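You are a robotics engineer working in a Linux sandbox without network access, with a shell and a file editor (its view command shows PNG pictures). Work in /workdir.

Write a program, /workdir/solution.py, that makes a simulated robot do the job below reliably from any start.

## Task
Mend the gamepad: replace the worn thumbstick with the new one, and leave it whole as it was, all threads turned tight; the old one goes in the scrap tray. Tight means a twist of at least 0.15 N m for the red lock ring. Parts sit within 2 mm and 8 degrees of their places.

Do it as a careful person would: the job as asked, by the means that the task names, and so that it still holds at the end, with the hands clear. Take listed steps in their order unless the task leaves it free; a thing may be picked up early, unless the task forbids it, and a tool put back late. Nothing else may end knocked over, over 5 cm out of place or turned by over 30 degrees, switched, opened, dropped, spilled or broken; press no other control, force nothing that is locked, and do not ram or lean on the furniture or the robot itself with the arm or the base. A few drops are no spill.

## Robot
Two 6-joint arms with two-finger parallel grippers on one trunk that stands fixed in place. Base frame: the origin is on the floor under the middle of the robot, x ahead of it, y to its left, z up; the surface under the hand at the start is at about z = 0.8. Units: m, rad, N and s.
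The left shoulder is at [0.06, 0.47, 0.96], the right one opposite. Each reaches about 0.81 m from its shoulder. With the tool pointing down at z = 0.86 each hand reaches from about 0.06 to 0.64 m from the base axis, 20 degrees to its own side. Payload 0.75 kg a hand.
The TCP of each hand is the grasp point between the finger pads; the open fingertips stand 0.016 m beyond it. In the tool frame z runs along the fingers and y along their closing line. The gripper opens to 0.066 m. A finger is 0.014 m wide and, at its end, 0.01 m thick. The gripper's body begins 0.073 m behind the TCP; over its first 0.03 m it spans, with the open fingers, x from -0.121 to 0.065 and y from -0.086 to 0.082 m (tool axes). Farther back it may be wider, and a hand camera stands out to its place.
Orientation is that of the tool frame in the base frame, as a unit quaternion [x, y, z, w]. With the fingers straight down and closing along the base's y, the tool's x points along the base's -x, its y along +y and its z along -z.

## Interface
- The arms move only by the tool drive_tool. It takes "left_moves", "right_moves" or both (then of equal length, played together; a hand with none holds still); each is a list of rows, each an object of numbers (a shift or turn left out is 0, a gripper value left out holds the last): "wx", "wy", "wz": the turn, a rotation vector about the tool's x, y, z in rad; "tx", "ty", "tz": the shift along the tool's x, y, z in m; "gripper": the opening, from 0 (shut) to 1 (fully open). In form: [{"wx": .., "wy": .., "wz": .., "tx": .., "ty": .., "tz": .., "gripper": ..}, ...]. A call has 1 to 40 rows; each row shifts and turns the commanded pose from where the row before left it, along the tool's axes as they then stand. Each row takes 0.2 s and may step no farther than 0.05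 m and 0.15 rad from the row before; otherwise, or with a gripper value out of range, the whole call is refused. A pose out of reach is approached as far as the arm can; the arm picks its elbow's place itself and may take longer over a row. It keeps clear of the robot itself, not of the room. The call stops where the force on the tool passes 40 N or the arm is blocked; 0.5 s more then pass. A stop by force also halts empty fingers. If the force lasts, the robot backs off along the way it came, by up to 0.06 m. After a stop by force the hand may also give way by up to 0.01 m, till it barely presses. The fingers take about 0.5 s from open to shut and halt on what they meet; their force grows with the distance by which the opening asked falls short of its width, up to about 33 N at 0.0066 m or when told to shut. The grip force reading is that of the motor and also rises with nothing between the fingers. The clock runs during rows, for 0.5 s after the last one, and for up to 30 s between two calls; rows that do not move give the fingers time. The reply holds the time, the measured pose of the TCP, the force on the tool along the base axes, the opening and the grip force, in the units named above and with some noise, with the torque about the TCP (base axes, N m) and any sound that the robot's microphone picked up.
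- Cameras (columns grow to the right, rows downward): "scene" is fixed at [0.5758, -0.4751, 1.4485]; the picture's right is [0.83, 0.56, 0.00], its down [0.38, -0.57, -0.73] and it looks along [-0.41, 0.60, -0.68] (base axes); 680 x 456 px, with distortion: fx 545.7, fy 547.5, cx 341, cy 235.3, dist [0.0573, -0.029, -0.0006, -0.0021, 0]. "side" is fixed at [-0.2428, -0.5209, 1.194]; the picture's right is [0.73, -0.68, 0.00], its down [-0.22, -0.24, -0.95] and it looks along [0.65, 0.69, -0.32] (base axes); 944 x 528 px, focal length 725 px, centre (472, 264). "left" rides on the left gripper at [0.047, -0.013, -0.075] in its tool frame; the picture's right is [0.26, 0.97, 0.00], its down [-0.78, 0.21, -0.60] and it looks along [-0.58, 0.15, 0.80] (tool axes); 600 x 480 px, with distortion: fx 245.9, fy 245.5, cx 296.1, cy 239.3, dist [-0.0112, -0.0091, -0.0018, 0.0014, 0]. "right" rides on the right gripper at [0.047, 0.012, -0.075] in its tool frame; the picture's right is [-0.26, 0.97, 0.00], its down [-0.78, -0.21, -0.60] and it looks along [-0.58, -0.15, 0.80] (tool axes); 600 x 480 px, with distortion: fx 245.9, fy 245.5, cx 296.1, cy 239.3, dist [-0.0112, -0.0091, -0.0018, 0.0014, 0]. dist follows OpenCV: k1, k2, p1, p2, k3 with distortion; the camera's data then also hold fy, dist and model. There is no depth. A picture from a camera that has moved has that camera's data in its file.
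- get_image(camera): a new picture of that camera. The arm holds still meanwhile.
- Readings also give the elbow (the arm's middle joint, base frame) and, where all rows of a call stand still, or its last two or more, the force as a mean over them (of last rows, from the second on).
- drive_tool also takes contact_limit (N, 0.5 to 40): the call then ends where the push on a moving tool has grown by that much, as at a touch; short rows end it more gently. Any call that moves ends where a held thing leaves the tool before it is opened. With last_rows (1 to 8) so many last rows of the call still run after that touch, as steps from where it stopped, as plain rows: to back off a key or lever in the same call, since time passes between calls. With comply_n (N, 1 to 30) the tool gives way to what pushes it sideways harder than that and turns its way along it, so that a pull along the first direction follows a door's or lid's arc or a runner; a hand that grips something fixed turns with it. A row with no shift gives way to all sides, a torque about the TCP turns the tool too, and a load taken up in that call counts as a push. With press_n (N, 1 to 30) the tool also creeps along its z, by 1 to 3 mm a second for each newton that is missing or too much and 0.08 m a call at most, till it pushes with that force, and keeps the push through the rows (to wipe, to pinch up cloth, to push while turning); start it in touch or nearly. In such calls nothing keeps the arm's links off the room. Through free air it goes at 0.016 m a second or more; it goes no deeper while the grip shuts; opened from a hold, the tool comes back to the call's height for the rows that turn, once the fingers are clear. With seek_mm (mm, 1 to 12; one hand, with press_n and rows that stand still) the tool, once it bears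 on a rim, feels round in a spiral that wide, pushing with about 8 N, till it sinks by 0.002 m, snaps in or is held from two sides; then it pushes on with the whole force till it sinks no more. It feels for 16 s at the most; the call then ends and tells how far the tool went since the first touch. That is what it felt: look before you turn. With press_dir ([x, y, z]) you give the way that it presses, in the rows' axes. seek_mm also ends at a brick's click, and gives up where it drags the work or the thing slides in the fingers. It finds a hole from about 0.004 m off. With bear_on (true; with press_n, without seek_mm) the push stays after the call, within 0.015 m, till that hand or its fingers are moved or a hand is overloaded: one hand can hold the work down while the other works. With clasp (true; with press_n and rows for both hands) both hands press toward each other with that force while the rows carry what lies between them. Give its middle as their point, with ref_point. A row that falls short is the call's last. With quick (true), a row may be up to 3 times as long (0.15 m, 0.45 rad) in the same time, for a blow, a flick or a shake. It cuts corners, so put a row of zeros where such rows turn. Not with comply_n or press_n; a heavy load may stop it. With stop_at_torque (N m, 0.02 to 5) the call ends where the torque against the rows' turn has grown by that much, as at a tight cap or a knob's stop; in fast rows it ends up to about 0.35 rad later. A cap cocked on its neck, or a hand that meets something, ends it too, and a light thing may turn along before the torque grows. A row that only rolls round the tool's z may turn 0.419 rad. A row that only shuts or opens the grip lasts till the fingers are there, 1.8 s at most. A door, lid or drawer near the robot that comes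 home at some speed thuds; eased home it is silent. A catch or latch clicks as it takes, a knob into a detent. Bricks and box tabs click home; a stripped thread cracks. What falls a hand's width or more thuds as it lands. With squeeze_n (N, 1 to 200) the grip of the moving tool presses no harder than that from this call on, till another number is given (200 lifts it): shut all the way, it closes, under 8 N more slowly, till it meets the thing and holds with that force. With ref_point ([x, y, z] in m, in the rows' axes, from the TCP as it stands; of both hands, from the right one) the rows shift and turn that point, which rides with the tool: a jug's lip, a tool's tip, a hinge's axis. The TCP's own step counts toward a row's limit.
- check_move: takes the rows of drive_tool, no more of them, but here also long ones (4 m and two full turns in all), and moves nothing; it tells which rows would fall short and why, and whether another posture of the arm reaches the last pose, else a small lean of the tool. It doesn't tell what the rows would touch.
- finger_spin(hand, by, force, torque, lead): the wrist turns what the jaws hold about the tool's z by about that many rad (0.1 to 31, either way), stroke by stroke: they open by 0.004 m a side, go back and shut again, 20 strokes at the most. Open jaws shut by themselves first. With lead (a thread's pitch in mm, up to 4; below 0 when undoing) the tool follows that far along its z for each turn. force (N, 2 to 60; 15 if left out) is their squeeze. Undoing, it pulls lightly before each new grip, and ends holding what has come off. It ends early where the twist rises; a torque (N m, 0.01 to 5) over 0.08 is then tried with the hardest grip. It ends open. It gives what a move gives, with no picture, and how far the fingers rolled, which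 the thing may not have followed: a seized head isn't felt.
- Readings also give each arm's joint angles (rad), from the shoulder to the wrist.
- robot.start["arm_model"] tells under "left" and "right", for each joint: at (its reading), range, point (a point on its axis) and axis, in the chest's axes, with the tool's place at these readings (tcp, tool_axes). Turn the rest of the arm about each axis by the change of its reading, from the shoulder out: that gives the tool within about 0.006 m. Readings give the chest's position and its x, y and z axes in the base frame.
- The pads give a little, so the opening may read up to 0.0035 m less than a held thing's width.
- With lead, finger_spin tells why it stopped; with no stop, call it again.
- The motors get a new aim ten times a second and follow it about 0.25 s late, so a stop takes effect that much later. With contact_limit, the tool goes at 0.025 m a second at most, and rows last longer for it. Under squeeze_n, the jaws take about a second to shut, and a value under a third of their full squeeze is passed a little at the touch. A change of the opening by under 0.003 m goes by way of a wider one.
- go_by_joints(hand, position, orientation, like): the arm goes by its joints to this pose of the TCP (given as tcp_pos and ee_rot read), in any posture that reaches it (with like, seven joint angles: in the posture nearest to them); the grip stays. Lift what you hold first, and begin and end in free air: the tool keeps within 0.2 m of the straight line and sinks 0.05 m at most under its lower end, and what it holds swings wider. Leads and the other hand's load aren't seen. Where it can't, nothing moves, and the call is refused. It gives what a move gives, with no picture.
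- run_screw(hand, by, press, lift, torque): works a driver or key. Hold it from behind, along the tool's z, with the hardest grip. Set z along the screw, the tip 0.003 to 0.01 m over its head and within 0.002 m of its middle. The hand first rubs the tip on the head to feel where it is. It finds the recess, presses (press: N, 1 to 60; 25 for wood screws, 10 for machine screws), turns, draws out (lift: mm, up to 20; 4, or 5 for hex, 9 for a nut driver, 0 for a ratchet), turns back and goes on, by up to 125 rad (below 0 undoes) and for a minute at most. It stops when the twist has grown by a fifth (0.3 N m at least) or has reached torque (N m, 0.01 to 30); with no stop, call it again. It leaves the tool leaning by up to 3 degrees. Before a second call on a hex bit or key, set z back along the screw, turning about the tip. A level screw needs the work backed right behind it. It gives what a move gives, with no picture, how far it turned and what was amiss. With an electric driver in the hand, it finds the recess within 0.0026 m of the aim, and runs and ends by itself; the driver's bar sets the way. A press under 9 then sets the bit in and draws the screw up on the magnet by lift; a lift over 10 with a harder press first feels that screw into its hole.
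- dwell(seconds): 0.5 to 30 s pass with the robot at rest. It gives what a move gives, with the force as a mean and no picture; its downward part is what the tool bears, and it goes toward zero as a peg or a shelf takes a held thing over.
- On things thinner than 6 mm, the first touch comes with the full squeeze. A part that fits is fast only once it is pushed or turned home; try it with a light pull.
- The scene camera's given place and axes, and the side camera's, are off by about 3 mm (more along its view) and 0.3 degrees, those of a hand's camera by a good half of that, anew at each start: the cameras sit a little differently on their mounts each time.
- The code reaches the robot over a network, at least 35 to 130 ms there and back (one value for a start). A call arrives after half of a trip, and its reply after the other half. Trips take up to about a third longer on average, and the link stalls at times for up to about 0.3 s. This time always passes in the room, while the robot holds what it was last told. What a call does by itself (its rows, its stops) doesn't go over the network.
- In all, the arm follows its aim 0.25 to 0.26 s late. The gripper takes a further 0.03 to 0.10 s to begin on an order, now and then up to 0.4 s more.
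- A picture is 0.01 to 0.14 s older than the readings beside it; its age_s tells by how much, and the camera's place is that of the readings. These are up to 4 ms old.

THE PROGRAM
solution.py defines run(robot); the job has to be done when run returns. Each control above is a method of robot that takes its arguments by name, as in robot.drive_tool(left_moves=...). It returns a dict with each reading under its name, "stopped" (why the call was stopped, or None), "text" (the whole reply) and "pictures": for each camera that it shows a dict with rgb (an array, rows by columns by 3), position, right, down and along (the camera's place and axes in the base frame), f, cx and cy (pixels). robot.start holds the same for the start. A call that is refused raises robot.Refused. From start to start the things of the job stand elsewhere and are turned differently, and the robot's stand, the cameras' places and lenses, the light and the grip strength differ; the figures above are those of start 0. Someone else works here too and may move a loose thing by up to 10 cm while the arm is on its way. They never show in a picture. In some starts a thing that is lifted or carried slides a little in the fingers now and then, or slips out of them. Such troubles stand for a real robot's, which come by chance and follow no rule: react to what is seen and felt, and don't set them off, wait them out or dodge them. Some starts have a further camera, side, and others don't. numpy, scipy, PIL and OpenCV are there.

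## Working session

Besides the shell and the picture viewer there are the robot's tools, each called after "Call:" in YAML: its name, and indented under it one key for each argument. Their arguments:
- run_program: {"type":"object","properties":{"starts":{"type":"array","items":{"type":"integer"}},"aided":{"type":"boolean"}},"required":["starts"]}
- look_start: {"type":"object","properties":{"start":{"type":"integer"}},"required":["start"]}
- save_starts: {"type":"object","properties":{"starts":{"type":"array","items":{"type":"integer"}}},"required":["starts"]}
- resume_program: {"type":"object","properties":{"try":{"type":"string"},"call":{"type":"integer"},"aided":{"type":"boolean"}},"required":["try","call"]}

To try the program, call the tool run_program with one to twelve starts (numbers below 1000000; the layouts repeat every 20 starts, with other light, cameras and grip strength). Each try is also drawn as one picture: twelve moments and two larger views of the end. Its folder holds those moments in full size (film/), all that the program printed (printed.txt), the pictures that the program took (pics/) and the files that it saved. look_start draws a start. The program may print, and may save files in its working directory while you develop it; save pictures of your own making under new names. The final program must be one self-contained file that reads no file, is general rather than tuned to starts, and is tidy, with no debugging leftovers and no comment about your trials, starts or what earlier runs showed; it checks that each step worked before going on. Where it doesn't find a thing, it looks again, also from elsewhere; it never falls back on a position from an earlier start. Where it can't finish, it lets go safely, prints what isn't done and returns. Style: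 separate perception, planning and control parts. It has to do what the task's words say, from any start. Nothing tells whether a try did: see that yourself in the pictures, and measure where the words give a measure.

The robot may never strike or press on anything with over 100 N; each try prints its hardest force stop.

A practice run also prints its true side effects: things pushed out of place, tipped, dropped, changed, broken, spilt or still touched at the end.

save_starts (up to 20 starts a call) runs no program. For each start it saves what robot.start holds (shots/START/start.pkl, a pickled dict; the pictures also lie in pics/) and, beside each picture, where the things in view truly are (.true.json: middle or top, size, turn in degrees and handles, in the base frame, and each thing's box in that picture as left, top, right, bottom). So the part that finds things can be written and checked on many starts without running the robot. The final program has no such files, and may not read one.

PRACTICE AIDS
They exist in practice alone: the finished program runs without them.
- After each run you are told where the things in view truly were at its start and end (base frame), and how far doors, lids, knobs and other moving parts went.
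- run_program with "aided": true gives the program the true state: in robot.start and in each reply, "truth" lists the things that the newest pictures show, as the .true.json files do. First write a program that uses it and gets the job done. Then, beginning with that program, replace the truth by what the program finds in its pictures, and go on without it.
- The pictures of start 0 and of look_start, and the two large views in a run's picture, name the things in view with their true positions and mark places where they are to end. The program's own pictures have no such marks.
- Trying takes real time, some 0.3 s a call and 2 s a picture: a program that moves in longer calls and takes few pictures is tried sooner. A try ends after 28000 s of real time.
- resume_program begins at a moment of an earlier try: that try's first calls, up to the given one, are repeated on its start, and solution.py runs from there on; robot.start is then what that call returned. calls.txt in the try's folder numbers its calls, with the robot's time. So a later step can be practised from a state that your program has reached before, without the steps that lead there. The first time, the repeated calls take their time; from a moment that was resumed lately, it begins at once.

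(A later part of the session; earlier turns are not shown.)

```bash
cd /workdir && ls && wc -l src/*.py && cat dev/tr.sh && cat dev/build.py && cat dev/hooks.py
```

```text
dev
pics
runs
shots
solution.py
src
src_bak1
src_bak2
start0
  106 src/a_geometry.py
  198 src/b_shapes.py
  302 src/c_perception.py
  237 src/d_planning.py
  346 src/e_control.py
  192 src/f_bench.py
  336 src/g_skills.py
  158 src/h_job.py
 1875 total
#!/bin/bash
# tr.sh run stage [m]  : key lines (or with moves) of a stage
f=$(ls -d /workdir/runs/$1*|head -1)/trace.txt
if [ "$3" = m ]; then awk -v s="$2" '/=====/{f=($3==s)} f' $f | grep -v ' pic ' | cut -c1-${4:-135}
else awk -v s="$2" '/=====/{if($3==s)f=1} f' $f | grep -E '=====|TRUTH|HEARD|drawn|offset|put |plan|TROUBLE|twist|pressed|find|Error' | cut -c1-130; fi
import glob,re,sys,os
def source():
    return '\n\n'.join(open(f).read().strip()+'\n' for f in sorted(glob.glob('/workdir/src/[a-h]_*.py')))
def final():
    return ''.join(l for l in source().splitlines(True) if not re.match(r'\s*trace\(',l))
if __name__=='__main__':
    mode=sys.argv[1] if len(sys.argv)>1 else 'dev'
    open('/workdir/dev/prog.py','w').write(source()+'\n\ndef trace(*a,**k): pass\n')
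    if mode=='final': open('/workdir/solution.py','w').write(final())
    if mode=='dev': open('/workdir/solution.py','w').write(source()+'\n\n'+open('/workdir/dev/hooks.py').read().replace('#OPTIONS',' ; '.join(sys.argv[2:])))
    if mode=='exp': open('/workdir/solution.py','w').write(source()+'\n\n'+open(sys.argv[2]).read()+'\n\n'+open('/workdir/dev/hooks.py').read().replace('#OPTIONS',' ; '.join(sys.argv[3:])))
# ---- development hooks (not part of the final program)
import pickle as _pk, time as _tm, traceback as _tb, os as _os, glob as _gl
REPLAY=None; UPTO=0; OFFLINE=False; STOP=None
#OPTIONS
np.set_printoptions(precision=1, suppress=True, linewidth=200)
_run=run
def _pack(r):
    r=dict(r)
    if r.get('pictures'): r['pictures']={k:dict(p,rgb=cv2.imencode('.png',p['rgb'])[1]) for k,p in r['pictures'].items()}
    return r
def _unpack(r):
    r=dict(r)
    if r.get('pictures'): r['pictures']={k:dict(p,rgb=cv2.imdecode(p['rgb'],1)) for k,p in r['pictures'].items()}
    return r
class EndOfLog(BaseException): pass
class Logged:
    def __init__(s,robot,old=None,upto=0):
        s.robot=robot; s.old=old; s.upto=upto; s.n=0; s.truth={}; s.warned=False
        s.Refused=robot.Refused if robot else type('Refused',(Exception,),{})
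        s.start=_unpack(old[0][2]) if old else robot.start
        s.log=[('start',{},_pack(s.start))]; s.note(s.start)
    def note(s,r):
        for t in r.get('truth') or []: s.truth[t['name']]=t
        if 'left_tcp_pos' in r: s.last=r
    def __getattr__(s,name):
        def call(**kw):
            s.n+=1
            if s.old and s.n<=s.upto:
                if s.n>=len(s.old): raise EndOfLog()
                nm,okw,r=s.old[s.n]
                if nm!=name or (okw!=kw and not s.warned and not _same(okw,kw)):
                    s.warned=True; _say('REPLAY DIFFERS at',s.n,nm,name)
                    if nm!=name: raise EndOfLog()
                r=_unpack(r)
            elif s.robot is None: raise EndOfLog()
            else: r=getattr(s.robot,name)(**kw)
            s.log.append((name,kw,_pack(r))); s.note(r)
            if r.get('heard'): _say('HEARD',r['heard'])
            return r
        return call
def _same(a,b):
    if isinstance(a,dict): return a.keys()==b.keys() and all(_same(a[k],b[k]) for k in a)
    if isinstance(a,list): return len(a)==len(b) and all(_same(x,y) for x,y in zip(a,b))
    return abs(a-b)<2e-5 if isinstance(a,float) else a==b
_L=None; _J=None; _OUT=None; _VIEWS=[]; _HOOK=None
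def _fmt(x):
    if isinstance(x,(float,np.floating)): return f'{x:.2f}'
    if isinstance(x,np.ndarray) and x.shape==(4,4): return f'{x[:3,3]} h{heading(x)/DEG:.1f} s{slant(x)/DEG:.1f}'
    return str(x)
def _say(*a):
    print(_L.n,*map(_fmt,a),file=_OUT,flush=True)
def trace(kind,*a):
    global _J
    if _HOOK: _HOOK(kind,*a)
    if kind=='job': _J=a[0]
    elif kind=='view': a[0].n=_L.n; a[0].side=a[1].side; a[0].opening=a[1].opening; _VIEWS.append(a[0]) if OFFLINE else None; _say(' pic',a[1].side)
    elif kind=='move':
        arm,force,stopped,goal=a; P=arm.pose; G=arm.linkage.pose(goal); r=_L.last
        _say('  ',arm.side[0],P[:3,3],f'h{wrapped(heading(P)-np.pi)/DEG:.0f} l{lean_of(P)/DEG:.0f}','err',P[:3,3]-G[:3,3],'' if force is None else f'push{force:.0f}','F',np.array(r[arm.side+'_ft_force']),f'op{arm.opening:.1f}',stopped or '')
    elif kind=='truth':
        t=_L.truth.get({'cover':'black oval cover','lock ring':'red lock ring','gamepad':'white gamepad'}.get(a[0],a[0])); c=_L.start.get('truth') and [x for x in _L.start['truth'] if x['name']=='black oval cover']
        if t and c: _say('TRUTH',a[0],(np.array(t['centre'])-np.r_[c[0]['centre'][:2],.8])*1e3,t['yaw']+90,t['tilt'])
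    elif kind=='stage':
        _say('=====',*a)
        if STOP and a[0]==STOP: raise EndOfLog()
    else: _say(*a)
def run(robot):
    global _L,_OUT
    old=_pk.load(open(_gl.glob(f'/workdir/runs/{REPLAY}*/log.pkl')[0] if not REPLAY.endswith('.pkl') else REPLAY,'rb')) if REPLAY else None
    _L=Logged(robot,old,UPTO); _OUT=None if OFFLINE else open('trace.txt','w'); t0=_tm.time(); c0=_tm.process_time()
    try: _run(_L)
    except EndOfLog: pass
    except Exception:
        _tb.print_exc(); _tb.print_exc(file=_OUT) if _OUT else None
    if not OFFLINE:
        _pk.dump(_L.log,open('log.pkl','wb')); print('calls',_L.n,'pics',sum(l[0]=='get_image' for l in _L.log),'real',round(_tm.time()-t0),'cpu',round(_tm.process_time()-c0),'sim',_L.last['t'])
```

```bash
cd /workdir && cat src/a_geometry.py src/b_shapes.py
```

```text
"""Replaces the worn thumbstick of a gamepad.

The file has five parts: geometry, the shapes of the things, perception, planning and
control, followed by the job itself. Lengths are in mm and angles in rad. The world frame
lies on the table under the middle of the gamepad's cover, with y toward the thumbstick.
"""
from collections import namedtuple
from contextlib import suppress
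from itertools import product

import cv2
import numpy as np
from numpy.linalg import inv, norm
from scipy import ndimage
from scipy.optimize import least_squares
from scipy.spatial import ConvexHull, cKDTree
from scipy.spatial.transform import Rotation


class Trouble(Exception):
    """A step did not go as planned; the text says what was seen or felt."""


class Stopped(Trouble):
    """The robot ended a move early."""


class Awkward(Trouble):
    """A thing can't be brought to its place as it lies, or as it is held."""


# ======================================================================================
# Geometry
# ======================================================================================

X, Y, Z = 0, 1, 2
UP = np.array([0.0, 0.0, 1.0])
DEG, TURN = np.pi / 180, 2 * np.pi


def frame(position=(0, 0, 0), rotation=np.eye(3)):
    """A pose as a 4 x 4 matrix; stacks of positions or rotations give stacks of poses."""
    position, rotation = np.asarray(position, float), np.asarray(rotation, float)
    pose = np.zeros(np.broadcast_shapes(position.shape[:-1], rotation.shape[:-2]) + (4, 4))
    pose[..., :3, :3], pose[..., :3, 3], pose[..., 3, 3] = rotation, position, 1
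    return pose


def turn(axis, angle):
    """A turn about one coordinate axis."""
    pose = frame(np.zeros(np.shape(angle) + (3,)))
    i, j = (axis + 1) % 3, (axis + 2) % 3
    pose[..., i, i] = pose[..., j, j] = np.cos(angle)
    pose[..., j, i], pose[..., i, j] = np.sin(angle), -np.sin(angle)
    return pose


def twist(step):
    """The pose given by a shift and a rotation vector."""
    return frame(step[:3], Rotation.from_rotvec(step[3:6]).as_matrix())


def untwist(pose):
    return np.r_[pose[:3, 3], Rotation.from_matrix(pose[:3, :3]).as_rotvec()]


def from_axes(position_m, axes):
    """A pose from a position in metres and three rounded axes."""
    return frame(1e3 * np.array(position_m), Rotation.from_matrix(np.transpose(axes)).as_matrix())


def place(pose, points):
    """Points of a pose's own frame, given in the frame that the pose stands in."""
    points = np.asarray(points, float)
    origin = pose[..., :3, 3] if points.ndim == 1 or pose.ndim == 2 else pose[..., None, :3, 3]
    return points @ np.swapaxes(pose[..., :3, :3], -1, -2) + origin


def raised(pose, height):
    return frame(height * UP) @ pose


def backed(pose, distance):
    """A tool pose drawn back along its fingers."""
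    return pose @ frame(-distance * UP)


def heading(pose):
    return np.arctan2(pose[..., 1, 0], pose[..., 0, 0])


def slant(pose):
    """The angle between a pose's z and straight up."""
    return np.arccos(np.clip(pose[..., 2, 2], -1, 1))


def wrapped(angle, period=TURN):
    return (angle + period / 2) % period - period / 2


def lattice(*axes):
    return np.stack(np.meshgrid(*axes, indexing="ij"), -1)


def circle(count):
    return np.arange(count) * TURN / count
# ======================================================================================
# Shapes of the things
# ======================================================================================

WOOD, WHITE, DARK, BLACK = (175, 150, 115), (205, 205, 200), (52, 52, 55), (30, 28, 28)
RED, ORANGE, PINK = (190, 35, 30), (215, 90, 45), (220, 145, 150)
GREEN, BLUE, GREY, METAL = (25, 110, 60), (30, 90, 175), (135, 130, 120), (165, 155, 135)
UNKNOWN = (np.nan,) * 3

PAD_TOP = 31.1            # the shell, on which the cover sits
WELL = (0.0, 26.0)        # the axis of the thumbstick's well
WELL_RIM = 35.85
HANDLES = [(-27, 61, PAD_TOP), (-27, -61, PAD_TOP)]       # bare shell beside the cover
WAIST = [(-18, 1, PAD_TOP)]                               # bare shell under the cover
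STICK_SEAT, RING_SEAT = 16.0, 31.4
STICK_HEIGHT, RING_HEIGHT, COVER_HEIGHT = 40.0, 8.2, 10.9
RING_RADIUS, COVER_RADIUS, CAP_RADIUS = 22.3, 25.84, 9.42
SHEET = 2.0               # the top plates of the ring and the cover
BLOCK_HEIGHT, TRAY_HEIGHT, TRAY_FLOOR = 12.0, 22.0, 4.0


def tone(rgb):
    """Brightness and two colour differences that change little with the shading."""
    rgb = np.asarray(rgb, np.float32)
    mean = rgb.mean(-1)
    gain = 170 / (mean + 40)
    return np.stack([1.7 * mean, gain * (rgb[..., 0] - rgb[..., 1]), gain * (rgb[..., 1] - rgb[..., 2])], -1)


def loft(centres, profile, count=32):
    """Circles of (radius, height) about (x, y) centres; a third number widens a centre's circles."""
    angles = circle(count) + np.pi / count
    rays = np.c_[np.cos(angles), np.sin(angles)] / np.cos(np.pi / count) ** (2 / 3)
    return np.vstack([np.c_[centre[:2] + rays * (radius + sum(centre[2:])), np.full(count, height)]
                      for radius, height in profile for centre in centres])


def box(xs, ys, zs):
    return lattice(xs, ys, zs).reshape(-1, 3).astype(float)


class Solid:
    """A convex piece of a thing. Its weight is how far its outline is trusted in a picture."""

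    def __init__(self, points, colour, weight=1.0, holes=()):
        self.points, self.rgb, self.colour, self.weight, self.holes = points, colour, tone(colour), weight, holes
        self.faces = np.unique(ConvexHull(points).equations.round(5), axis=0)
        self.sheet = points[:, 2].max() - np.array([0, SHEET])
        self.loops = [(points, 1)] + [(loft([(x, y)], [(radius, z)], 48), -1)
                                      for x, y, radius in holes for z in self.sheet]

    def shifted(self, offset):
        holes = [(x + offset[0], y + offset[1], radius) for x, y, radius in self.holes]
        return Solid(self.points + offset, self.rgb, self.weight, holes)

    def depth(self, eye, rays):
        """How far along each ray the solid is met; infinite for a miss."""
        gap, speed = -(self.faces[:, :3] @ eye + self.faces[:, 3]), rays @ self.faces[:, :3].T
        with np.errstate(divide="ignore", invalid="ignore"):
            enter = np.where(speed < 0, gap / speed, 0).max(1)
            met = enter < np.where(speed > 0, gap / speed, np.inf).min(1)
            for x, y, radius in self.holes:
                off = [norm(eye[:2] + rays[:, :2] * (z - eye[2]) / rays[:, 2:] - (x, y), axis=1) for z in self.sheet]
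                met &= np.maximum(*off) > radius
        return np.where(met, enter, np.inf)


def shell_solids():
    """The gamepad's white body with its keys and its trackball."""
    def half(centres, radius):
        edge = [(radius - 5.71 * (1 - np.cos(a)), PAD_TOP - 5.71 * (1 - np.sin(a))) for a in np.linspace(0, np.pi / 2, 5)]
        return [Solid(loft(centres, [(radius, 18.82)] + edge, 36), WHITE, 0.5),
                Solid(loft(centres, [(radius - 4, 5), (radius - 0.2, 10), (radius - 0.2, 18.82)], 24), DARK, 0)]

    solids = half(list(product((1.46, 22.36), (-48.05, 48.05))), 32.44)
    for side in (1, -1):
        solids += half([(-29.84, 62.9 * side), (0, 53.66 * side, 7.7)], 19.81)
        solids.append(Solid(box((38.73, 43.15), (8.74 * side, 17.2 * side), (PAD_TOP, 31.76)), DARK))
    for a, b in ((11.22, 3.53), (3.53, 11.22)):
        solids.append(Solid(box((30.95 - a, 30.95 + a), (56.93 - b, 56.93 + b), (PAD_TOP, 33.15)), DARK))
    for angle, colour in zip(-circle(4), ((95, 45, 140), (190, 115, 70), (115, 125, 135), (190, 175, 130))):
        centre = (30.94 + 9.97 * np.cos(angle), -56.86 + 9.97 * np.sin(angle))
        solids.append(Solid(loft([centre], [(4.59, PAD_TOP), (4.59, 33.15), (4.0, 33.75)], 16), colour))
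    ball = [(13.94 * np.cos(a), 33 + 13.94 * np.sin(a)) for a in np.linspace(0.1, 1.5, 8)]
    return solids + [Solid(loft([(0, -26)], ball, 24), WHITE, 0.3)]


def inner_solids():
    """What the cover hides: the threaded wall of the well, its floor and the trackball's retainer."""
    return [Solid(loft([WELL], [(18.0, PAD_TOP), (18.0, WELL_RIM)], 40), (70, 68, 70), 2),
            Solid(loft([WELL], [(15.6, WELL_RIM), (15.6, WELL_RIM + 0.02)], 40), (15, 80, 45)),
            Solid(loft([(0, -26)], [(22.7, PAD_TOP), (22.7, 32.2), (20.5, 34.5)], 40), DARK)]


def fixture_solids():
    """The plate and the pegs between which the gamepad lies loose."""
    pegs = [(-25.9, 89.1), (-25.9, -89.1), (22, 87.1), (22, -87.1), (-37.4, 0), (61.3, 16), (61.3, -16)]
    return [Solid(box((-59.75, 67.8), (-95.7, 95.7), (0, 4)), (70, 75, 85))] + \
        [Solid(loft([peg], [(5.9, 5), (5.9, 18)], 16), BLACK, 0.3) for peg in pegs]


def cover_solids():
    body = loft([(0, 25.91), (0, -25.91)], [(COVER_RADIUS, 0), (COVER_RADIUS, COVER_HEIGHT)], 48)
    return [Solid(body, DARK, holes=[(0, 26, 12.8), (0, -26, 12.8)])]


def ring_solids():
    return [Solid(loft([(0, 0)], [(RING_RADIUS, 0), (RING_RADIUS, RING_HEIGHT)], 48), RED, holes=[(0, 0, 10.5)])]


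def stick_solids(cap_colour):
    """From the foot up: plug (long along y), board, body, dome, stem and cap."""
    return [Solid(box((-1.89, 1.89), (-5.64, 5.64), (0, 7.5)), BLACK),
            Solid(box((-10.35, 10.35), (-10.35, 10.35), (7.5, 9.6)), GREEN),
            Solid(box((-10, 10), (-10, 10), (9.6, 21.4)), METAL, 0.5),
            Solid(loft([(0, 0)], [(9.76, 21.4), (9.76, 23.5), (3.6, 28.6)], 24), BLACK, 0.7),
            Solid(loft([(0, 0)], [(3.8, 28.6), (3.8, 33.3)], 12), BLACK, 0.5),
            Solid(loft([(0, 0)], [(CAP_RADIUS, 33.3), (CAP_RADIUS, 39.4), (8.7, STICK_HEIGHT)]), cap_colour)]


def tray_solids():
    return [Solid(loft(list(product((-28, 28), (-30.5, 30.5))), [(9, 0), (9, TRAY_HEIGHT)], 16), ORANGE)]


def block_solids():
    return [Solid(box((-25, 25), (-25, 25), (0, BLOCK_HEIGHT)), PINK)]


def card_solids():
    """The repair card: a board that leans back over its foot, and the props behind it."""
    board = np.vstack([box((-49, -47), (-90, 90), (0,)), box((8, 10), (-90, 90), (101,))])
    props = np.vstack([box((-45, 49), (-65, 65), (0,)), box((0,), (-65, 65), (80,))])
    return [Solid(board, WHITE), Solid(box((-49, 49), (-90, 90), (0, 1.5)), WHITE), Solid(props, WHITE, 0)]


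def finger_solids(side):
    """One finger in the tool frame with its pad at y = 0: the blade, and the root behind it."""
    blade = np.array([[8.44, 0.09, 16.21], [-1.29, -0.06, 15.81], [8.44, 1.75, 16.21], [-1.29, 1.6, 15.81],
                      [-23.02, 5.87, -45], [18.5, 1.7, -28], [17.27, 21.1, -28], [-13, 22, -28], [-23.02, 22, -45]])
    root = np.vstack([loft([(24, -45)], [(9, 0), (9, 23)], 12)[:, [0, 2, 1]], box((-27, 26), (-1, 25), (-75, -52)),
                      [[19.5, -0.5, -25], [18.3, 24, -25], [-17, -0.5, -28]]])
    return [Solid(blade * (1, side, 1), (25, 20, 15)), Solid(root * (1, side, 1), UNKNOWN, 0)]


def shut_hand_solids():
    """A roomy outline of the shut fingers, for masking them in the other hand's pictures."""
    return [Solid(np.vstack([box((-4, 11), (-5, 5), (18,)), box((-29, 30), (-27, 27), (-30, -75))]), UNKNOWN, 0)]


# A thing is spotted by a patch of a colour and a radius about its point mark, which may lie at any of
# the levels. Stances are the ways in which it may be turned; span is how far off a spot may be.
Cue = namedtuple("Cue", "mark colour radius levels stances span")


class Thing:
    """A thing's shape, how to look for it and where it was last seen.

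    A part of the gamepad also has its seat there, its width between the fingers and its ways of resting on a table.
    """

    def __init__(self, name, solids, cue, seat=None, width=None, rests=(np.eye(4),)):
        self.name, self.solids, self.cue, self.width, self.rests = name, solids, cue, width, np.array(rests)
        self.points = np.vstack([solid.points for solid in solids])
        self.middle = (self.points.min(0) + self.points.max(0)) / 2
        self.seat = None if seat is None else frame(seat)
        self.pose, self.lost = np.eye(4), True

    @property
    def body(self):
        return self.solids, self.pose

    def seated_solids(self):
        return [solid.shifted(self.seat[:3, 3]) for solid in self.solids]


def make_stick(name, cap_colour, mark, colour):
    tipped = [turn(Z, way) @ turn(Y, tilt * DEG) for tilt in (25, 50, 70, 90) for way in circle(18)]
    cue = Cue(mark * UP, colour, 10, np.arange(9.0, 64, 6), [*turn(Z, circle(24)[:6]), *tipped], (8, 8, 8))
    lying = frame((-STICK_HEIGHT / 2, 0, 10.35)) @ turn(Y, np.pi / 2) @ turn(Z, circle(4))
    return Thing(name, stick_solids(cap_colour), cue, (*WELL, STICK_SEAT), 19.5, [np.eye(4), *lying])


def make_parts():
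    """The cover, the lock ring, the worn stick and the new one."""
    cover = Cue(COVER_HEIGHT * UP, DARK, 26, [11, 15, 42], turn(Z, circle(24)[:12]), (32, 32, 0))
    ring = Cue(RING_HEIGHT * UP, RED, 22, [8, 12, 20, 40], [np.eye(4)], (12, 12, 4))
    return (Thing("cover", cover_solids(), cover, PAD_TOP * UP, 2 * COVER_RADIUS),
            Thing("lock ring", ring_solids(), ring, (*WELL, RING_SEAT), 2 * RING_RADIUS),
            make_stick("worn thumbstick", GREY, 24, BLACK), make_stick("new thumbstick", BLUE, 37, BLUE))


def make_furniture(cover):
    """The closed gamepad on its plate, the scrap tray, the spare part's block and the repair card."""
    whole = shell_solids() + cover.seated_solids() + fixture_solids()[:1]
    return (Thing("gamepad", whole, Cue(0 * UP, WHITE, 60, [0], turn(Z, circle(18)), (200, 330, 0))),
            Thing("scrap tray", tray_solids(), Cue(12 * UP, ORANGE, 38, [12], turn(Z, circle(24)[:12]), (16, 16, 0))),
            Thing("block", block_solids(), Cue(12 * UP, PINK, 25, [12], turn(Z, circle(24)[:6]), (16, 16, 0))),
            Thing("repair card", card_solids(), Cue(np.array([-15, 0, 50]), WHITE, 50, [50], turn(Z, circle(24)), (56, 56, 0))))
```

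```bash
cd /workdir && cat src/c_perception.py
```

```text
# ======================================================================================
# Perception
# ======================================================================================

Edges = namedtuple("Edges", "points pixels normals steps weights")
Fit = namedtuple("Fit", "pose quality count")
CLEAR_FIT = 0.45          # the share of an outline that must be found for a fit to count


class View:
    """An undistorted picture and its camera's pose. Bodies are (solids, pose) pairs."""

    def __init__(self, picture, pose, gains=1.0):
        self.focal = np.array([picture["f"], picture.get("fy", picture["f"])], float)
        self.centre = np.array([picture["cx"], picture["cy"]], float)
        self.size = np.array(picture["rgb"].shape[1::-1])
        lens = np.diag(np.r_[self.focal, 1])
        lens[:2, 2] = self.centre
        maps = cv2.initUndistortRectifyMap(lens, np.array(picture.get("dist", np.zeros(5)), float), None, lens,
                                           tuple(map(int, self.size)), cv2.CV_32FC1)
        self.rgb = cv2.remap(np.ascontiguousarray(picture["rgb"]), *maps, cv2.INTER_CUBIC, borderMode=cv2.BORDER_REPLICATE)
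        source = np.dstack(maps)
        self.valid = ((source > 2) & (source < self.size - 3)).all(-1).astype(np.uint8)
        self.clear = self.valid.copy()
        self.pose, self.fingers = pose, []
        self.develop(gains)

    def develop(self, gains):
        self.gains, self.image = gains, tone(self.rgb * np.float32(gains))
        self.soft = cv2.GaussianBlur(self.image, (0, 0), 1.5)

    def balance(self):
        """Evens out exposure and colour cast, so that the table about the gamepad gets the colour WOOD."""
        points = lattice(np.arange(-110, 200, 4), np.arange(-280, 300, 4), [0]).reshape(-1, 3)
        colours = self.sample(self.rgb, self.pixels(points[self.shows(points)]))
        tones = tone(colours)
        woody = colours[(tones[:, 0] > 90) & (tones[:, 2] > 10) & (abs(tones[:, 1] - 0.4 * tones[:, 2]) < 0.8 * tones[:, 2])]
        if len(woody) > 150:
            self.develop(np.array(WOOD) / np.median(woody, 0))

    def add_fingers(self, bodies):
        """Takes note of the fingers, given in the camera's frame, that hide part of the picture."""
        self.fingers = bodies
        self.clear = self.valid & ~self.silhouette([(solids, self.pose @ pose) for solids, pose in bodies], 3)

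    def project(self, local):
        return local[..., :2] / np.maximum(local[..., 2:], 1.0) * self.focal + self.centre

    def pixels(self, points):
        return self.project(place(inv(self.pose), points))

    def rays(self, pixels):
        return np.concatenate([(pixels - self.centre) / self.focal, np.ones(pixels.shape[:-1] + (1,))], -1)

    @staticmethod
    def sample(layer, pixels):
        """A layer's values at any array of pixels; zero outside the picture."""
        flat = np.clip(pixels, -9999, 9999).astype(np.float32).reshape(-1, 2)
        rows = np.pad(flat, ((0, -len(flat) % 1024), (0, 0))).reshape(-1, 1024, 2)
        values = cv2.remap(layer, rows, None, cv2.INTER_LINEAR).reshape((-1,) + layer.shape[2:])
        return values[:len(flat)].reshape(pixels.shape[:-1] + layer.shape[2:])

    def shows(self, points):
        return self.sample(self.clear, self.pixels(points)) > 0

    def silhouette(self, bodies, margin=0):
        mask = np.zeros_like(self.valid)
        for solids, pose in bodies:
            for solid in solids:
                local = place(inv(self.pose) @ pose, solid.points)
                if (local[:, 2] > 5).sum() > 2:
                    hull = cv2.convexHull(self.project(local[local[:, 2] > 5]).round().astype(np.int32))
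                    cv2.fillConvexPoly(mask, hull, 1)
        return cv2.dilate(mask, np.ones((2 * margin + 1,) * 2, np.uint8))

    def cast(self, bodies, pixels, fingers=()):
        """For each pixel the depth, the colour and the running number of the nearest solid."""
        rays = self.rays(pixels)
        depth, label = np.full(len(rays), np.inf), np.full(len(rays), -1)
        colour = np.tile(tone(WOOD), (len(rays), 1))
        local = [(solids, inv(self.pose) @ pose) for solids, pose in bodies] + list(fingers)
        for number, (solid, pose) in enumerate((solid, pose) for solids, pose in local for solid in solids):
            corners = self.project(place(pose, solid.points))
            near = np.flatnonzero(((pixels >= corners.min(0)) & (pixels <= corners.max(0))).all(1))
            if len(near):
                met = solid.depth(-pose[:3, 3] @ pose[:3, :3], rays[near] @ pose[:3, :3])
                front = met < depth[near]
                depth[near[front]], label[near[front]], colour[near[front]] = met[front], number, solid.colour
        return depth, colour, label


def outline(view, solids, pose, others):
    """Points on the visible outlines of the solids, with the step in colour expected across each."""
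    seen_as, found = inv(view.pose) @ pose, []
    for number, solid in enumerate(solids):
        for loop, outward in solid.loops if solid.weight else ():
            local = place(seen_as, loop)
            if local[:, 2].min() < 5:
                continue
            corners = view.project(local)
            start = cv2.convexHull(corners.astype(np.float32), returnPoints=False)[:, 0]
            end = np.roll(start, -1)
            sides = corners[end] - corners[start]
            run = np.r_[0, np.cumsum(norm(sides, axis=1) + 1e-9)]
            count = int(np.clip(run[-1] / 3, 8, 1000))
            side, share = np.divmod(np.interp((np.arange(count) + 0.5) * run[-1] / count, run, np.arange(len(run))), 1)
            side = side.astype(int)
            first, last = start[side], end[side]
            share = share * local[first, 2] / (share * local[first, 2] + (1 - share) * local[last, 2])
            points = loop[first] + share[:, None] * (loop[last] - loop[first])
            normals = outward * sides[side, ::-1] * (1, -1) / np.diff(run)[side, None]
            found.append(np.c_[points, normals, np.full(count, number), np.full(count, solid.weight)])
    found = np.vstack(found) if found else np.zeros((0, 7))
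    local = place(seen_as, found[:, :3])
    pixels, normals, count = view.project(local), found[:, 3:5], len(found)
    if not count:
        return Edges(*np.zeros((5, 0, 3)))
    depth, colour, label = view.cast([(solids, pose), *others],
                                     np.vstack([pixels - 0.7 * normals, pixels + 1.5 * normals]), view.fingers)
    steps = colour[count:] - colour[:count]
    keep = (label[:count] == found[:, 5]) & (depth[count:] > local[:, 2] - 3) & (norm(np.nan_to_num(steps), axis=1) > 40)
    keep &= view.sample(view.valid, pixels) > 0
    return Edges(found[keep, :3], pixels[keep], normals[keep], steps[keep], found[keep, 6])


def match(view, edges, reach):
    """Where the picture has each expected edge, within reach pixels, and how clear it is there."""
    offsets = np.arange(-reach - 1, reach + 1.01, 0.5)
    across = edges.pixels[:, None] + offsets[:, None] * edges.normals[:, None]
    along = 0.7 * edges.normals[:, None, ::-1] * (1, -1)
    contrast = norm(edges.steps, axis=1, keepdims=True)
    colours = (view.sample(view.image, across + along) + view.sample(view.image, across - along)) / 2
    profile = (colours * edges.steps[:, None]).sum(-1) / contrast ** 2
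    slope = (profile[:, 3:] + profile[:, 2:-1] - profile[:, 1:-2] - profile[:, :-3]) / 2
    before, here, after, at = slope[:, :-2], slope[:, 1:-1], slope[:, 2:], offsets[2:-3] + 0.25
    score = (np.minimum(here, 0.5) * np.exp(-0.5 * (at / reach) ** 2) + 0.01 * here) * (here >= np.maximum(before, after))
    best = np.arange(len(score)), score.argmax(1)
    bend = np.minimum(before[best] - 2 * here[best] + after[best], -1e-6)
    offset = at[best[1]] + 0.5 * np.clip(0.5 * (before[best] - after[best]) / bend, -0.5, 0.5)
    clarity = np.clip((here[best] - 0.05) / 0.1, 0, 1) * (score[best] > 0)
    return edges.pixels + offset[:, None] * edges.normals, clarity


def fit(views, solids, pose, spread, others=(), pivot=None, reach=6):
    """Moves a thing until its outlines lie on the edges in the views.

    spread holds how far it is likely to shift along and to turn about the axes of pivot. The
    result is the pose as the last view sees it; the other cameras may be off by a millimetre.
    """
    pivot = pose if pivot is None else pivot
    stiffness = 1 / np.r_[spread, np.ones(3 * len(views) - 3), np.full(3, 1e-3)] ** 2
    state = np.zeros(len(stiffness))

    def moved(number):
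        return frame(state[6 + 3 * number:9 + 3 * number]) @ pivot @ twist(state) @ inv(pivot) @ pose

    for width in (reach, (reach + 2) / 2, (reach + 6) / 4, 2, 2):
        found = [(n, view, outline(view, solids, moved(n), others)) for n, view in enumerate(views)]
        found = [(n, view, edges, *match(view, edges, width)) for n, view, edges in found if len(edges.points) > 5]
        if not found:
            return Fit(pose, 0.0, 0)
        for round_ in range(5):
            hessian, pull, hits = np.diag(stiffness), -stiffness * state, []
            for n, view, edges, targets, clarity in found:
                local = place(inv(view.pose) @ moved(n), edges.points)
                miss = ((targets - view.project(local)) * edges.normals).sum(1)
                gain = edges.normals * view.focal / local[:, 2:]
                gain = np.c_[gain, -(gain * local[:, :2]).sum(1) / local[:, 2]] @ view.pose[:3, :3].T
                lever = place(frame(-state[:3]) @ twist(state) @ inv(pivot) @ pose, edges.points)
                slopes = np.zeros((len(miss), len(state)))
                slopes[:, :3], slopes[:, 6 + 3 * n:9 + 3 * n] = gain @ pivot[:3, :3], gain
                slopes[:, 3:6] = np.cross(lever, slopes[:, :3])
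                weights = clarity * edges.weights / (1 + (miss / max(0.5, 0.6 * width / (1 + round_))) ** 2)
                hessian += (slopes.T * weights) @ slopes
                pull += (slopes.T * weights) @ miss
                hits.append(clarity * (abs(miss) < 1))
            state += np.linalg.solve(hessian, pull)
    hits = np.concatenate(hits)
    return Fit(moved(len(views) - 1), hits.mean(), len(hits))


def settle_fit(views, solids, pose, spread, others=(), pivot=None, reach=8):
    """A rough fit followed by a close one."""
    rough = fit(views, solids, pose, spread, others, pivot, reach)
    return fit(views, solids, rough.pose, spread, others, pivot, 3)


def likeness(image, colour):
    """How much each pixel looks like a colour, from 0 to 1; strong colours may be paler or deeper."""
    wanted = tone(colour)
    strength = norm(wanted[1:])
    if strength < 20:
        return np.exp(-0.5 * (((image[..., 0] - wanted[0]) / 70) ** 2 + (norm(image[..., 1:], axis=-1) / 35) ** 2))
    along = image[..., 1:] @ wanted[1:] / strength
    aside = image[..., 1:] @ (wanted[2], -wanted[1]) / strength
    return np.clip(along / strength / 0.4 - 0.7, 0, 1) * np.exp(-0.5 * (np.arctan2(aside, along) / 0.3) ** 2)


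def spots(views, cue, grid):
    """The places in an x, y, z grid where the views agree on a patch of a cue's colour, the best first."""
    total, seen = np.zeros(grid.shape[:3]), np.zeros(grid.shape[:3])
    for view in views:
        pixels = view.pixels(grid)
        total += view.sample(np.float32(likeness(view.soft, cue.colour) * view.clear), pixels)
        seen += view.sample(view.clear, pixels)
    size = cue.radius / norm(grid[1, 0, 0] - grid[0, 0, 0])
    mean = total / (seen + 0.5)
    score = ndimage.gaussian_filter(mean, (size / 2, size / 2, 0)) - ndimage.gaussian_filter(mean, (size * 1.5, size * 1.5, 0))
    peaks = (score == ndimage.maximum_filter(score, (int(2 * size), int(2 * size), 99))) & (score > 0.03)
    return grid[peaks][np.argsort(-score[peaks])]


def resemblance(view, solids, pose, shifts, others):
    """The correlation between the picture and the thing, for each shift of its pose."""
    corners = view.pixels(place(pose, np.vstack([solid.points for solid in solids])))
    low, high = corners.min(0), corners.max(0)
    pixels = (low + (high - low) * lattice(*[np.linspace(-0.1, 1.1, 16)] * 2)).reshape(-1, 2)
    depth, colour, label = view.cast([(solids, pose), *others], pixels)
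    own = (label >= 0) & (label < len(solids))
    if own.sum() < 20:
        return np.zeros(len(shifts))
    apart, nearest = ndimage.distance_transform_edt(~own.reshape(16, 16), return_indices=True)
    keep = (apart.ravel() <= 2) & np.isfinite(colour[:, 0])
    points = place(view.pose, view.rays(pixels) * depth.reshape(16, 16)[tuple(nearest)].reshape(-1, 1))
    pixels = view.pixels(points[keep] + shifts[:, None])
    weight = view.sample(view.clear, pixels)[..., None].astype(np.float32)
    telling = np.sqrt(colour[keep].std(0) + 1)
    pair = [(layer - (layer * weight).sum(1, keepdims=True) / (weight.sum(1, keepdims=True) + 1e-6)) * weight * telling
            for layer in (view.sample(view.soft, pixels), colour[keep][None])]
    scale = np.sqrt((pair[0] ** 2).sum((1, 2)) * (pair[1] ** 2).sum((1, 2))) + 1e-6
    return (pair[0] * pair[1]).sum((1, 2)) / scale * np.minimum(1, weight.mean((1, 2)) / 0.7)


def search(views, thing, spot, stances, span, others=()):
    """The score and the pose of the thing's best match within span of a spot, first coarsely, then finely."""
    step, origin = min(9.0, span[0] / 2, thing.cue.radius / 2.5), frame(-thing.cue.mark)
    for finer in (1.0, 0.5, 0.5):
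        shifts = lattice(*[step * np.arange(-(reach // step), reach // step + 1) for reach in span]).reshape(-1, 3)
        found = []
        for stance in stances:
            pose = frame(spot) @ stance @ origin
            scores = np.mean([resemblance(view, thing.solids, pose, shifts, others) for view in views], 0)
            scores -= place(pose, thing.points)[:, 2].min() + shifts[:, 2] < min(0, spot[2]) - 5
            found.append((scores.max(), spot + shifts[scores.argmax()], stance))
        score, spot, stance = max(found, key=lambda item: item[0])
        stances = turn(Z, np.arange(-12, 13, 4) * DEG) @ stance if len(thing.cue.stances) > 1 else [stance]
        span, step = np.minimum(span, 3.01 * finer * step), finer * step
    return score, frame(spot) @ stance @ origin


def best_views(views, point, radius, count):
    """Up to count views that show most of a ball about a point, the sharpest last."""
    around = point + radius * lattice(*[(-1, 0, 1)] * 3).reshape(-1, 3)
    return sorted((view for view in views if view.shows(around).mean() > 0.75),
                  key=lambda view: view.focal[0] / norm(view.pose[:3, 3] - point))[-count:]


def find(views, thing, centre, reach, others, guesses=()):
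    """Looks for a thing at the guessed poses and within reach of a point of the table; returns its pose, or None."""
    cue = thing.cue
    wide = reach + 3 * cue.radius
    grid = lattice(*[np.arange(c - wide, c + wide, cue.radius / 4) for c in centre[:2]], cue.levels)
    patches = [spot for spot in spots(views, cue, grid) if abs(spot[:2] - centre[:2]).max() < reach + cue.radius]
    leads = [(place(pose, cue.mark), [frame(rotation=pose[:3, :3])]) for pose in guesses]
    spread = (4, 4, 3, 0.15, 0.15, 0.3) if len(cue.levels) > 1 else (6, 6, 0.3, 0.002, 0.002, 0.3)
    best, least = None, 1.1
    for spot, stances in leads + [(spot, cue.stances) for spot in patches[:5]]:
        showing = best_views(views, spot, cue.radius, 4)
        if showing and least < 1.25:
            score, pose = search(showing, thing, spot, stances, cue.span, others)
            found = settle_fit(showing, thing.solids, pose, spread, others, frame(place(pose, thing.middle)), 4 + cue.radius / 5)
            trace("note", "find", thing.name, score, found.quality, found.pose)
            if score + found.quality > least and found.quality > 0.4:
                best, least = found.pose, score + found.quality
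    return best


def refit(view, thing, spread, pivot, others):
    """Follows a thing that is still about where it was; it may have tipped about the pivot's y."""
    found = settle_fit([view], thing.solids, thing.pose, spread, others, pivot)
    if found.quality < CLEAR_FIT + 0.1:
        tipped = pivot @ turn(Y, spread[4] * np.arange(-4, 5)) @ inv(pivot) @ thing.pose
        pose = search([view], thing, place(thing.pose, thing.cue.mark), frame(rotation=tipped[:, :3, :3]), (9, 9, 6), others)[1]
        found = max(found, settle_fit([view], thing.solids, pose, spread, others, pivot), key=lambda one: one.quality)
    trace("note", "  fit", thing.name, found.quality, found.count, found.pose, untwist(inv(thing.pose) @ found.pose) * np.repeat([1, 57.3], 3))
    return found.pose if found.quality > CLEAR_FIT and found.count > 25 else None


def bare_table(views, floor):
    """Which points of the table some view shows as bare wood."""
    bare = np.zeros(floor.shape[:2], bool)
    for view in views:
        wood = np.uint8((norm(view.soft[..., 1:] - tone(WOOD)[1:], axis=-1) < 13) & (view.soft[..., 0] > 110))
        bare |= view.sample(cv2.morphologyEx(wood, cv2.MORPH_OPEN, np.ones((5, 5), np.uint8)) * view.clear, view.pixels(floor)) > 0
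    return bare


def dull_area(view, tray):
    """How many square millimetres of the tray's inside show something darker than its lettering, and not orange."""
    points = place(tray.pose, lattice(np.arange(-31, 32), np.arange(-33, 34), [TRAY_HEIGHT / 2]).reshape(-1, 3))
    colours = view.sample(view.image, view.pixels(points[view.shows(points)]))
    return np.sum((likeness(colours, ORANGE) < 0.2) & (colours[:, 0] < 220))
```

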